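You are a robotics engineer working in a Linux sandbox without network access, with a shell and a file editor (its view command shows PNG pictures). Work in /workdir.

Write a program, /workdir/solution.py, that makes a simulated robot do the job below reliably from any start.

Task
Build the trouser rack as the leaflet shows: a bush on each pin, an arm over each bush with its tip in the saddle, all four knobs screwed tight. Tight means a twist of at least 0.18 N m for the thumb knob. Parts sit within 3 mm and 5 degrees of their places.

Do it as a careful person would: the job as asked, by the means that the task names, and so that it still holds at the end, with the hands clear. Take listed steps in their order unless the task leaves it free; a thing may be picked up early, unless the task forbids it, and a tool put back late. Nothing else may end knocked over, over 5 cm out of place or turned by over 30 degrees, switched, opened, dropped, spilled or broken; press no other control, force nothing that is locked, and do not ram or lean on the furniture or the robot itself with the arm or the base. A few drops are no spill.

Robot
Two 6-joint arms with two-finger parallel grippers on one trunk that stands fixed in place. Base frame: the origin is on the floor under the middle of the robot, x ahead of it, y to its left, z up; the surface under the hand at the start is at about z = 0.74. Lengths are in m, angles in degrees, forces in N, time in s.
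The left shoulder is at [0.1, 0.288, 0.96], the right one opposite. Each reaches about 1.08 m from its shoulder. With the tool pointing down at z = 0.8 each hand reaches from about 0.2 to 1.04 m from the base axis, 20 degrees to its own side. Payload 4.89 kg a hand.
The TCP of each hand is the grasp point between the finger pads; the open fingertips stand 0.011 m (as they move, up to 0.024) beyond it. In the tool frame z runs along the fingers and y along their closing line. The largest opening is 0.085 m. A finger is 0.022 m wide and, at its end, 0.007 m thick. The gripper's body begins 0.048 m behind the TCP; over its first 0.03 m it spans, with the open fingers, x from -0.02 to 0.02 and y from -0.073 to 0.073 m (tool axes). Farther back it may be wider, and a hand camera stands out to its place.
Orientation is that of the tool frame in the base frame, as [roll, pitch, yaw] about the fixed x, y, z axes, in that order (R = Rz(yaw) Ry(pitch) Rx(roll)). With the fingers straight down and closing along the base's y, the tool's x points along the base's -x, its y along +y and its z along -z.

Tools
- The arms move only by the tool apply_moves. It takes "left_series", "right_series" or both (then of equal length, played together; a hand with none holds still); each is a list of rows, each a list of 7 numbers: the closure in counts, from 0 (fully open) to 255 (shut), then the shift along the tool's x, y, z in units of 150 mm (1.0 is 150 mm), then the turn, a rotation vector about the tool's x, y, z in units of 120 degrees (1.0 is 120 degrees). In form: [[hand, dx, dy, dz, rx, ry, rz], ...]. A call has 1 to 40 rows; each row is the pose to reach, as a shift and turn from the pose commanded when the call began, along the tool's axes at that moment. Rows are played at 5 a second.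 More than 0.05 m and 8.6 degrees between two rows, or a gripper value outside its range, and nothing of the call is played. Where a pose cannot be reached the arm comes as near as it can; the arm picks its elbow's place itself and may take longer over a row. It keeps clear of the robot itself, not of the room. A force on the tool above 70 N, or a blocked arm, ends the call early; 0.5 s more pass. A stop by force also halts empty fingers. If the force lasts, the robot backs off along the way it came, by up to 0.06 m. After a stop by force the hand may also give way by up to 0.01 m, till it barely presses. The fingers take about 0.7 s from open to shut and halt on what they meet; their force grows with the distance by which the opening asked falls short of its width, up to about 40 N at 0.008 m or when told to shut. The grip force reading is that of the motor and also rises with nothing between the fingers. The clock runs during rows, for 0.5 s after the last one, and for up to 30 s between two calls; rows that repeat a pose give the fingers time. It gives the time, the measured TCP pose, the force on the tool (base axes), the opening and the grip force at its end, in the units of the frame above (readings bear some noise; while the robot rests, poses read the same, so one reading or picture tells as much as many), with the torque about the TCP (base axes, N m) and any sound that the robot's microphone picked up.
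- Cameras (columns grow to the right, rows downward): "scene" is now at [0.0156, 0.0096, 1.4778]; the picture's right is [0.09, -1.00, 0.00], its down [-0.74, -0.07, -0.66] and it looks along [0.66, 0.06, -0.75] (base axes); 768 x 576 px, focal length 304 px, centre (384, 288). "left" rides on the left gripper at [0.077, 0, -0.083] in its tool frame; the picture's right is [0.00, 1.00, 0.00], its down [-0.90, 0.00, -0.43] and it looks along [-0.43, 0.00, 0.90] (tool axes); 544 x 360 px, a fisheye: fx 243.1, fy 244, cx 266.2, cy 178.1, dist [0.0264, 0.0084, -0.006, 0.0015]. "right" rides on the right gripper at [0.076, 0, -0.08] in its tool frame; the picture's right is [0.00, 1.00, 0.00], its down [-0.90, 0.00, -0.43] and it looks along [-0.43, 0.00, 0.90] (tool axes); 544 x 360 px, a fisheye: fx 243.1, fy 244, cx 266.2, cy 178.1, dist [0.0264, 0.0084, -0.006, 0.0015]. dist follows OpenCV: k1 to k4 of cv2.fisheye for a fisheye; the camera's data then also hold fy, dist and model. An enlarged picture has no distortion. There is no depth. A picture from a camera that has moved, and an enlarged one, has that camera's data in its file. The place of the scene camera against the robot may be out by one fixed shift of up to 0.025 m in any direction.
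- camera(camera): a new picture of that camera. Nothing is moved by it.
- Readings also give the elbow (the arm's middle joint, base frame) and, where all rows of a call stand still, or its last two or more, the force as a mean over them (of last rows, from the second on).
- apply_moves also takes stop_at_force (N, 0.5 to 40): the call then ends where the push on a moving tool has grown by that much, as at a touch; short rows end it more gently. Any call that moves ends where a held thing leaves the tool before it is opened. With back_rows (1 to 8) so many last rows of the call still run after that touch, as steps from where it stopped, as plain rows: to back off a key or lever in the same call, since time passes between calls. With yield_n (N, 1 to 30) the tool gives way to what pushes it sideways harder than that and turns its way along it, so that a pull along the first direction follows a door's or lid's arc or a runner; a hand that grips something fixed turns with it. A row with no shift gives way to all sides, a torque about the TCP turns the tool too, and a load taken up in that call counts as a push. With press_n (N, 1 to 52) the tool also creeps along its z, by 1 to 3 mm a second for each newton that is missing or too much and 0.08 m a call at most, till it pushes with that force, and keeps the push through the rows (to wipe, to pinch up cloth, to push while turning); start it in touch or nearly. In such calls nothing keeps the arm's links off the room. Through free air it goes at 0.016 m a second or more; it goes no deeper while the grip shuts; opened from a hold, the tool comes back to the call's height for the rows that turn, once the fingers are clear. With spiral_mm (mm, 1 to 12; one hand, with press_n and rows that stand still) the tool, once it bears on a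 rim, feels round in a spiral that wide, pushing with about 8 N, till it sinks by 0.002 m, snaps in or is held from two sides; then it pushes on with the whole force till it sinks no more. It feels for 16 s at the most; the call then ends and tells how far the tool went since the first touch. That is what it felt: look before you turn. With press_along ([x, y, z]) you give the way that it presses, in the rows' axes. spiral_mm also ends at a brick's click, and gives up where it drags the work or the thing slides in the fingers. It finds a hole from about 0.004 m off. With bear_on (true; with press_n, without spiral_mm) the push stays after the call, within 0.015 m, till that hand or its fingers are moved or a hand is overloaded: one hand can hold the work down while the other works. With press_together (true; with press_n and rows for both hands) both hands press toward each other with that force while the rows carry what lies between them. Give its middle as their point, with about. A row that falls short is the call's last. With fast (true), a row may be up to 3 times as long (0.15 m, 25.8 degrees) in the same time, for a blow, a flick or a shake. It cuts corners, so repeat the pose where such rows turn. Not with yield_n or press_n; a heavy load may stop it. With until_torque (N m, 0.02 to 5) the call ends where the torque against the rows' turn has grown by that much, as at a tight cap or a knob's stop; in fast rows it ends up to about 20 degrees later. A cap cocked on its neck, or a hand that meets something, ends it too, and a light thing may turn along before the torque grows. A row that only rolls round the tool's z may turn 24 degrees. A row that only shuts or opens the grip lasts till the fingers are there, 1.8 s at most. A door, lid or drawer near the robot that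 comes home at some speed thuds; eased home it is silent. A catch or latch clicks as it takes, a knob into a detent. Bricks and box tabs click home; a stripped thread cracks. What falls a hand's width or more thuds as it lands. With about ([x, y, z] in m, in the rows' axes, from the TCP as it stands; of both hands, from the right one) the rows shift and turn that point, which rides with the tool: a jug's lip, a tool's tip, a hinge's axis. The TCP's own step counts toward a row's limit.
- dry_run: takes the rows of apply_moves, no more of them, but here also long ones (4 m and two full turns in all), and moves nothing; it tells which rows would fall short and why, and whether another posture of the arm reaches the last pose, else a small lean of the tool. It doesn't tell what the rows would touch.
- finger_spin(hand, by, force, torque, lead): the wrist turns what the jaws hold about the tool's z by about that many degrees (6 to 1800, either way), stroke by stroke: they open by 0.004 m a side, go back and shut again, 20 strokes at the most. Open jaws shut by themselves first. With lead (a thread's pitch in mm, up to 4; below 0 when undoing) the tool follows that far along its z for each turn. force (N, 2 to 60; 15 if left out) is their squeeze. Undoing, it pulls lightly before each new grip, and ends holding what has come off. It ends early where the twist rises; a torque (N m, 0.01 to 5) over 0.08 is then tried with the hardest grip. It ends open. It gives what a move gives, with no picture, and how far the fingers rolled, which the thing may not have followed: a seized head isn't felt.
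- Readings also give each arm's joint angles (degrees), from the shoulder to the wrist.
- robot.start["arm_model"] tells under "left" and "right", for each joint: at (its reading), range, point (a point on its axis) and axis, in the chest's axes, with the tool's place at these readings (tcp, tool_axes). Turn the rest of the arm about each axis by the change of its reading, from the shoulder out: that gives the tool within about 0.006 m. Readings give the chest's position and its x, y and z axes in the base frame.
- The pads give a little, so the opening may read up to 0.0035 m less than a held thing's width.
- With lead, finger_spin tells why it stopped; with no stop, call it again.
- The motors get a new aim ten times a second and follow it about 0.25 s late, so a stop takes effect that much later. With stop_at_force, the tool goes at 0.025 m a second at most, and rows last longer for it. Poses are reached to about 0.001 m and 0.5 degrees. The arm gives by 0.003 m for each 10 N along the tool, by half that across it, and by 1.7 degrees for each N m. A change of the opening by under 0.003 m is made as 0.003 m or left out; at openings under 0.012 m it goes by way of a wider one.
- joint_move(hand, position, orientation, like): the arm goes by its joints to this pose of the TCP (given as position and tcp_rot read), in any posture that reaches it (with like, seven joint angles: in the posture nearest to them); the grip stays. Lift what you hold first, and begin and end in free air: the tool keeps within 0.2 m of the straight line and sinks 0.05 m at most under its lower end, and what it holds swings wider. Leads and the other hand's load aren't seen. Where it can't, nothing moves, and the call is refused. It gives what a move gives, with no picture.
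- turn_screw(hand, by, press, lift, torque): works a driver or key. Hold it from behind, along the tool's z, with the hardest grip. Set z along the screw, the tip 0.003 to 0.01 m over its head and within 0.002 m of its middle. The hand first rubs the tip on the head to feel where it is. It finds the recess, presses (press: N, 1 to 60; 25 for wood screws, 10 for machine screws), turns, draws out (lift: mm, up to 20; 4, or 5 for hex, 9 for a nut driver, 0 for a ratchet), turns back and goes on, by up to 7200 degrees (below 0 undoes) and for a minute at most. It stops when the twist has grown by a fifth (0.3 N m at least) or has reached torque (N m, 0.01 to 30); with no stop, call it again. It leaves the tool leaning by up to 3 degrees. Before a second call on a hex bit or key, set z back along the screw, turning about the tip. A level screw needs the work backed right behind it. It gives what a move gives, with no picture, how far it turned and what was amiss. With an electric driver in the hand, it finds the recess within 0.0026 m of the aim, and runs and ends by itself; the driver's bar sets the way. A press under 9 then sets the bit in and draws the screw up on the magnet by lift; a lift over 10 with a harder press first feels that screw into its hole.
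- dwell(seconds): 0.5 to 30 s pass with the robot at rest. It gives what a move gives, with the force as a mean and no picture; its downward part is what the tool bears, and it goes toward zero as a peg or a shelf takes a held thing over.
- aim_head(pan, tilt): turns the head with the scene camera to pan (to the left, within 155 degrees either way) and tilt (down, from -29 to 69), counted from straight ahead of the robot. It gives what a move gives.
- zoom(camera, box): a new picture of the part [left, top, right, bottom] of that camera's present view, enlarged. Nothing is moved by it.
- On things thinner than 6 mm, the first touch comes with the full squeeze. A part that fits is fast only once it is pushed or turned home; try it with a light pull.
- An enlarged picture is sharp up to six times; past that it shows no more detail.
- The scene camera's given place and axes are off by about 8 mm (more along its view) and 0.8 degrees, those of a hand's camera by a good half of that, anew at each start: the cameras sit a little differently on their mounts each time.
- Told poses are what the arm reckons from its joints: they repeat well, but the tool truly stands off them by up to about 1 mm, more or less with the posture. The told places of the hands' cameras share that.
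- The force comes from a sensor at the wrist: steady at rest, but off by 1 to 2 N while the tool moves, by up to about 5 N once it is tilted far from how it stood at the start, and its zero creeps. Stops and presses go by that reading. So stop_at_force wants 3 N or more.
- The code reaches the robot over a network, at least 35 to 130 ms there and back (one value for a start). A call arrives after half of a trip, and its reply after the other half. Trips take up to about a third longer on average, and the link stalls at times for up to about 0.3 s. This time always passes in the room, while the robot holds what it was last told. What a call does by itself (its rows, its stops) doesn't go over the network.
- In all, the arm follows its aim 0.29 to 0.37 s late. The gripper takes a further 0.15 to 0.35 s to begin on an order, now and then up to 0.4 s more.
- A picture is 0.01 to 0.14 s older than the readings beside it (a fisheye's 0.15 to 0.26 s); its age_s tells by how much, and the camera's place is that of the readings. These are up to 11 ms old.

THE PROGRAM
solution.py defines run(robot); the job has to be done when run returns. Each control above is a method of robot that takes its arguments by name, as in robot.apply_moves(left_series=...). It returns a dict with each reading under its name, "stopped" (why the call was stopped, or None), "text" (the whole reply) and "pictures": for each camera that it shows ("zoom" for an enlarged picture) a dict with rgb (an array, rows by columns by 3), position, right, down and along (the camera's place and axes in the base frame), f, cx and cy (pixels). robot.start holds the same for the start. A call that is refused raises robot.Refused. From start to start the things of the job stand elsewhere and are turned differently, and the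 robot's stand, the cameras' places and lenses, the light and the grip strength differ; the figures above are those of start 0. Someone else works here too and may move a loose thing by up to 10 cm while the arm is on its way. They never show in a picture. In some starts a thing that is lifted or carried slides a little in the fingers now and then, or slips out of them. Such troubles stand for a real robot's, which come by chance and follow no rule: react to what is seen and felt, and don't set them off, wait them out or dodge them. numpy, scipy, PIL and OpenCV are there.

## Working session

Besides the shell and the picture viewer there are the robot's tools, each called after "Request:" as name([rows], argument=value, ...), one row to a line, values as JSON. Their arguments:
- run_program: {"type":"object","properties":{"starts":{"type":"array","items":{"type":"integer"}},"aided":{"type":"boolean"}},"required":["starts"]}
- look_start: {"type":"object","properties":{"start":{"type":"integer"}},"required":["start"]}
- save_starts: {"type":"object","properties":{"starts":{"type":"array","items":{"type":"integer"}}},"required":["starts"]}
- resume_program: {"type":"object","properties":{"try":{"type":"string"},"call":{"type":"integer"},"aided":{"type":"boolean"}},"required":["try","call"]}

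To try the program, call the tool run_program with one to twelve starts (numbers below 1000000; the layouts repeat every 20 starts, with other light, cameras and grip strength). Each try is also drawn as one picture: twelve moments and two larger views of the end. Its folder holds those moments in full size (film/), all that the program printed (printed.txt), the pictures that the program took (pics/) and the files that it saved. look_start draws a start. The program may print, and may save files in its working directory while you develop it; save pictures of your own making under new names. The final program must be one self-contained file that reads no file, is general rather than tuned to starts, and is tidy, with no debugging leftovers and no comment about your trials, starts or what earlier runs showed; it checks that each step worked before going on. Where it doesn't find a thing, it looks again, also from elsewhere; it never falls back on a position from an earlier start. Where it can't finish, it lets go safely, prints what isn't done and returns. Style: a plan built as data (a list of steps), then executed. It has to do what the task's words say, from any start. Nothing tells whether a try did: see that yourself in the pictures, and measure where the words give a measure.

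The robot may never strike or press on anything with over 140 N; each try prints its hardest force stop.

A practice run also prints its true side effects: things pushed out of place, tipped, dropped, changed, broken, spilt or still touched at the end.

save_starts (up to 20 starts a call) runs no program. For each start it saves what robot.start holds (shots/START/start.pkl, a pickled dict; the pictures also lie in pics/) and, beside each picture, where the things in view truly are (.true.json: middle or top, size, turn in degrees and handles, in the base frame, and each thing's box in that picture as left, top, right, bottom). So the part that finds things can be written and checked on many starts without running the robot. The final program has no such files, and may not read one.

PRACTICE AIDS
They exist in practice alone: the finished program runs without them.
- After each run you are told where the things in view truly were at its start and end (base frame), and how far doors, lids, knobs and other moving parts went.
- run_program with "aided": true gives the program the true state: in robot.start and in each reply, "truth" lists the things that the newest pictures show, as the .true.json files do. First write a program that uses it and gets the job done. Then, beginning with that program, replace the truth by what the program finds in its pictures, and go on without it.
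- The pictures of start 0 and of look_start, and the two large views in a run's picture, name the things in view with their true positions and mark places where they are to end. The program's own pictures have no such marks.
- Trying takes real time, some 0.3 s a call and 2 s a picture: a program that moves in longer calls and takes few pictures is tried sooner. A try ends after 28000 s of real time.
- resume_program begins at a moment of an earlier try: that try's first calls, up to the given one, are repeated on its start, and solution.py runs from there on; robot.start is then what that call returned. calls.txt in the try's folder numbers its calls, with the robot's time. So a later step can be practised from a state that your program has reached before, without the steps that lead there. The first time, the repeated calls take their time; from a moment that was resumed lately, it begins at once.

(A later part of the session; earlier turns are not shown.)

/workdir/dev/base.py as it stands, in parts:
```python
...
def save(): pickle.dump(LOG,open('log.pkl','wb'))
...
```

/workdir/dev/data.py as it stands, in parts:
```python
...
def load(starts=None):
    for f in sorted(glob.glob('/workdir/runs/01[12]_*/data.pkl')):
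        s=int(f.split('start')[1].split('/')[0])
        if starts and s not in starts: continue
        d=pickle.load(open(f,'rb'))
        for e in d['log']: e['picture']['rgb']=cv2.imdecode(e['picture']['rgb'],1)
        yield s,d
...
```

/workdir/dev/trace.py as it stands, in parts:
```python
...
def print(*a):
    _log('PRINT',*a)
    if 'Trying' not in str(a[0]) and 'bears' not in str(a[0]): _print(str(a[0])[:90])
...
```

```bash
cd /workdir; ls runs/031_start212 runs/031_start212/film; ls runs/031_start212/pics | wc -l; ls runs/031_start212/pics | tail -30; for s in 209 212 216; do echo == $s; grep -n -iE "left the tool|thud|sound|crack" runs/031_start$s/calls.txt | cut -c1-200 | head; done; head -5 runs/031_start212/calls.txt | cut -c1-200
```

```text
runs/031_start212:
calls.txt
film
film.png
pics
printed.txt
solution.py

runs/031_start212/film:
00_0s.png
01_52s.png
02_103s.png
03_168s.png
04_260s.png
05_404s.png
06_552s.png
07_731s.png
08_903s.png
09_1117s.png
10_1383s.png
11_1620s.png
480
852_zoom.json
852_zoom.png
854_zoom.json
854_zoom.png
858_zoom.json
858_zoom.png
860_zoom.json
860_zoom.png
862_zoom.json
862_zoom.png
864_zoom.json
864_zoom.png
876_zoom.json
876_zoom.png
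878_zoom.json
878_zoom.png
880_zoom.json
880_zoom.png
882_zoom.json
882_zoom.png
884_zoom.json
884_zoom.png
886_zoom.json
886_zoom.png
953_zoom.json
953_zoom.png
955_zoom.json
955_zoom.png
957_zoom.json
957_zoom.png
== 209
== 212
== 216
1 3.3 s apply_moves
2 5.8 s apply_moves
3 6.9 s aim_head
4 7.0 s camera
5 15.3 s apply_moves
```

View /workdir/runs/031_start212/film.png

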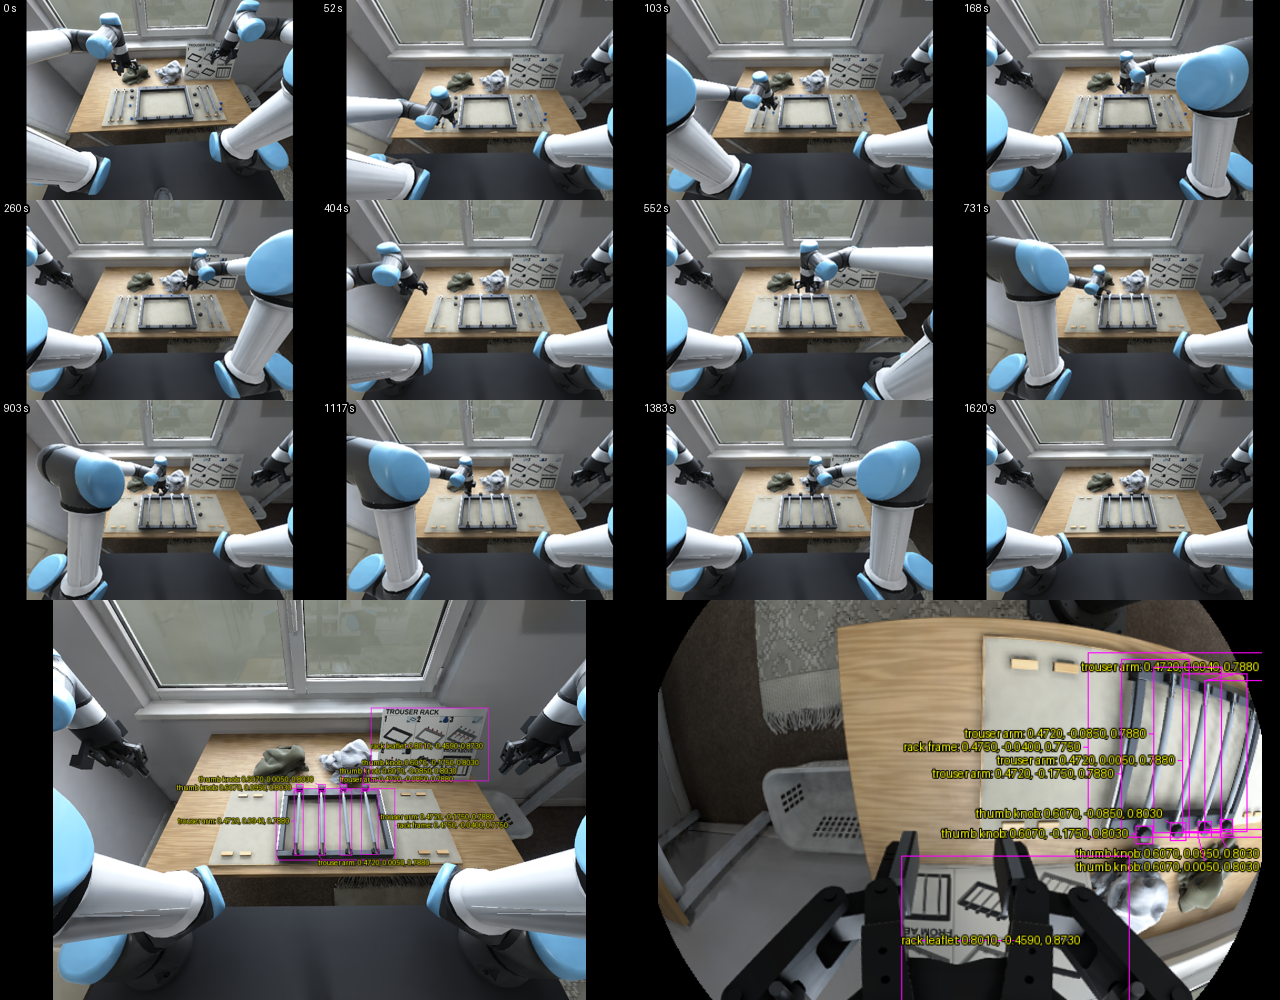

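```bash
cd /workdir; cat > /tmp/pin.py <<'E'
import json,glob,numpy as np
from PIL import Image,ImageDraw
p=np.array([0.607,-0.085,0.79]); out=[]
for f in sorted(glob.glob('runs/031_start212/pics/*_zoom.json')):
    d=json.load(open(f)); v=p-np.array(d['position'])
    z=v@d['along']
    if z<0.05 or z>0.25: continue
    u=np.array([v@d['right'],v@d['down']])/z*d['f']+[d['cx'],d['cy']]
    im=Image.open(f[:-4]+'png')
    if np.all(abs(u/np.array(im.size)-.5)<.25): out.append((f.split('/')[-1][:3],im))
print([n for n,_ in out])
W=Image.new('RGB',(6*220,220*((len(out)+5)//6)))
for k,(n,im) in enumerate(out):
    t=im.convert('RGB').resize((220,220)); ImageDraw.Draw(t).text((3,3),n,fill='yellow'); W.paste(t,(k%6*220,k//6*220))
W.save('/tmp/pin212.png')
E
python3 /tmp/pin.py; cmp solution.py runs/031_start212/solution.py && echo same
```

```text
['115', '117', '127', '129', '132', '142', '144', '147', '342', '344', '358', '360', '374', '376', '735', '737', '750', '752', '754', '756', '758', '761', '840', '842', '844']
same
```

View /tmp/pin212.png

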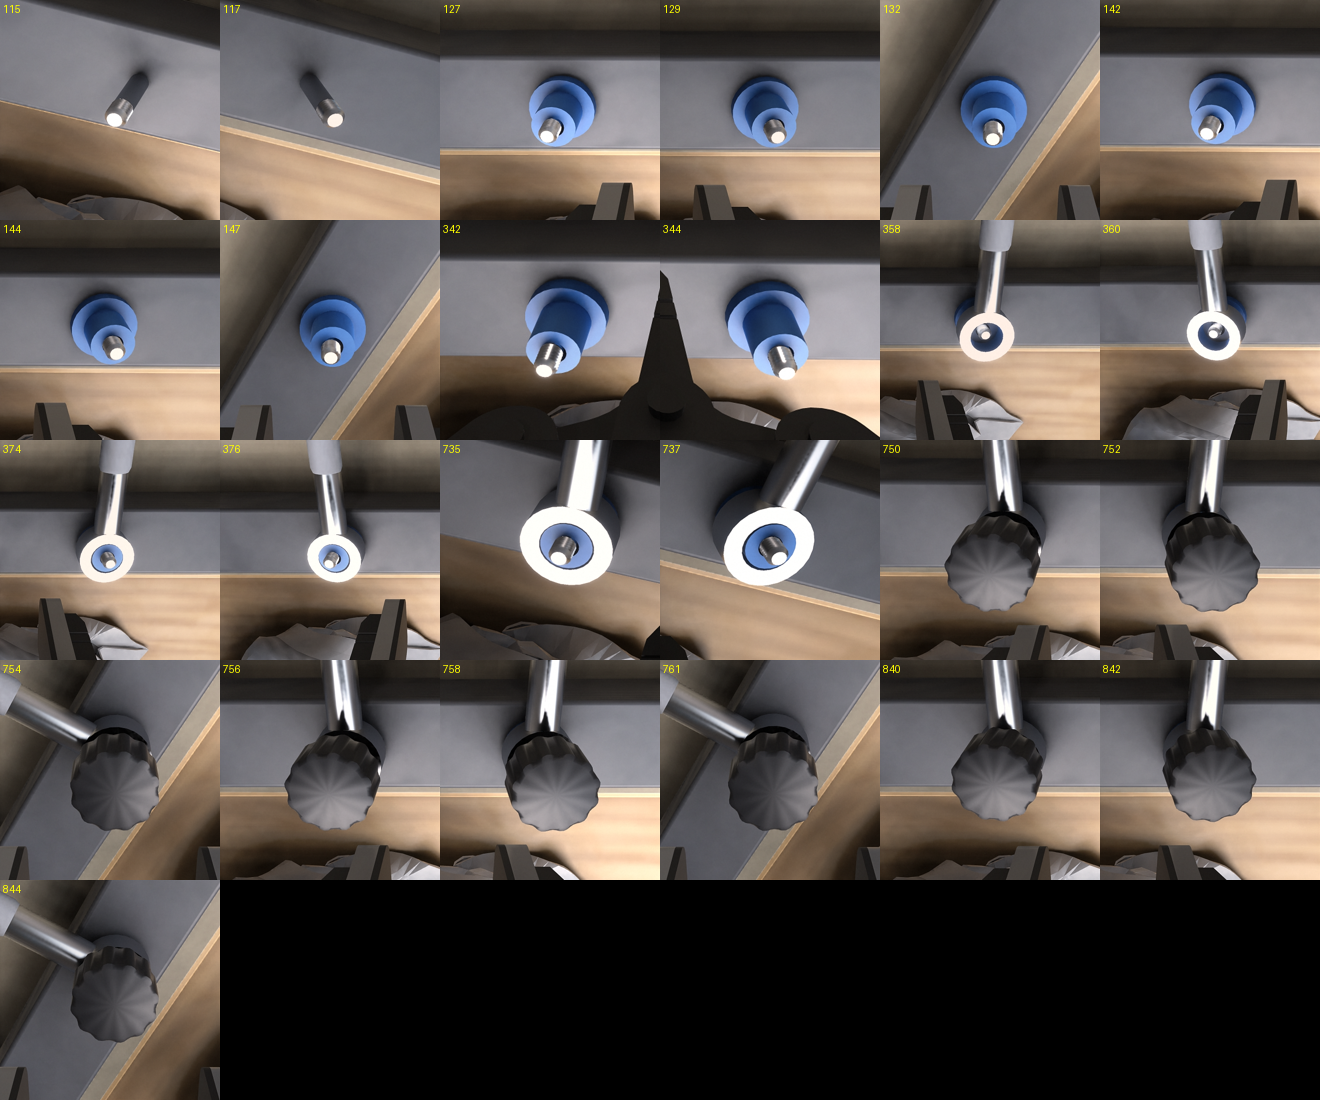

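```bash
cd /workdir; cmp solution.py runs/031_start219/solution.py && echo "solution.py is the file that was run"; python3 - <<'E'
import glob
from PIL import Image, ImageDraw
W=Image.new('RGB',(3*480,4*260))
for k,s in enumerate(range(208,220)):
    im=Image.open(sorted(glob.glob(f'runs/031_start{s}/film/11_*.png'))[0]).convert('RGB')
    w,h=im.size
    t=im.crop((int(w*.24),int(h*.3),int(w*.76),int(h*.675))).resize((480,260),Image.LANCZOS)
    ImageDraw.Draw(t).text((4,4),str(s),fill='yellow'); W.paste(t,(k%3*480,k//3*260))
W.save('/tmp/ends.png')
E
```

```text
solution.py is the file that was run
```

View /tmp/ends.png

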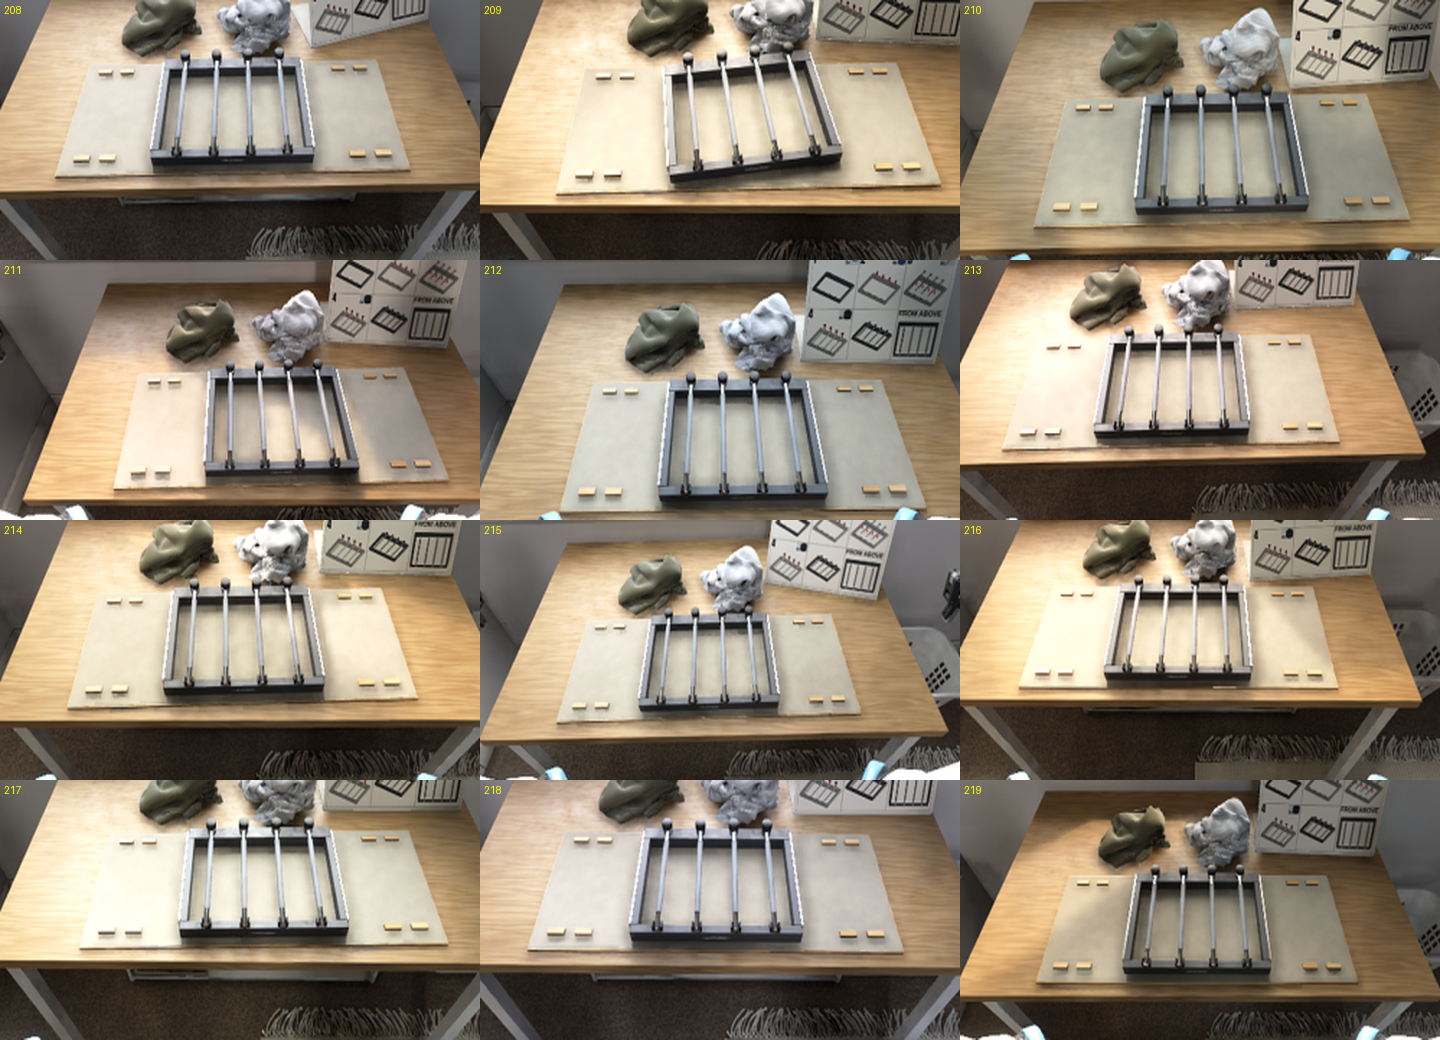

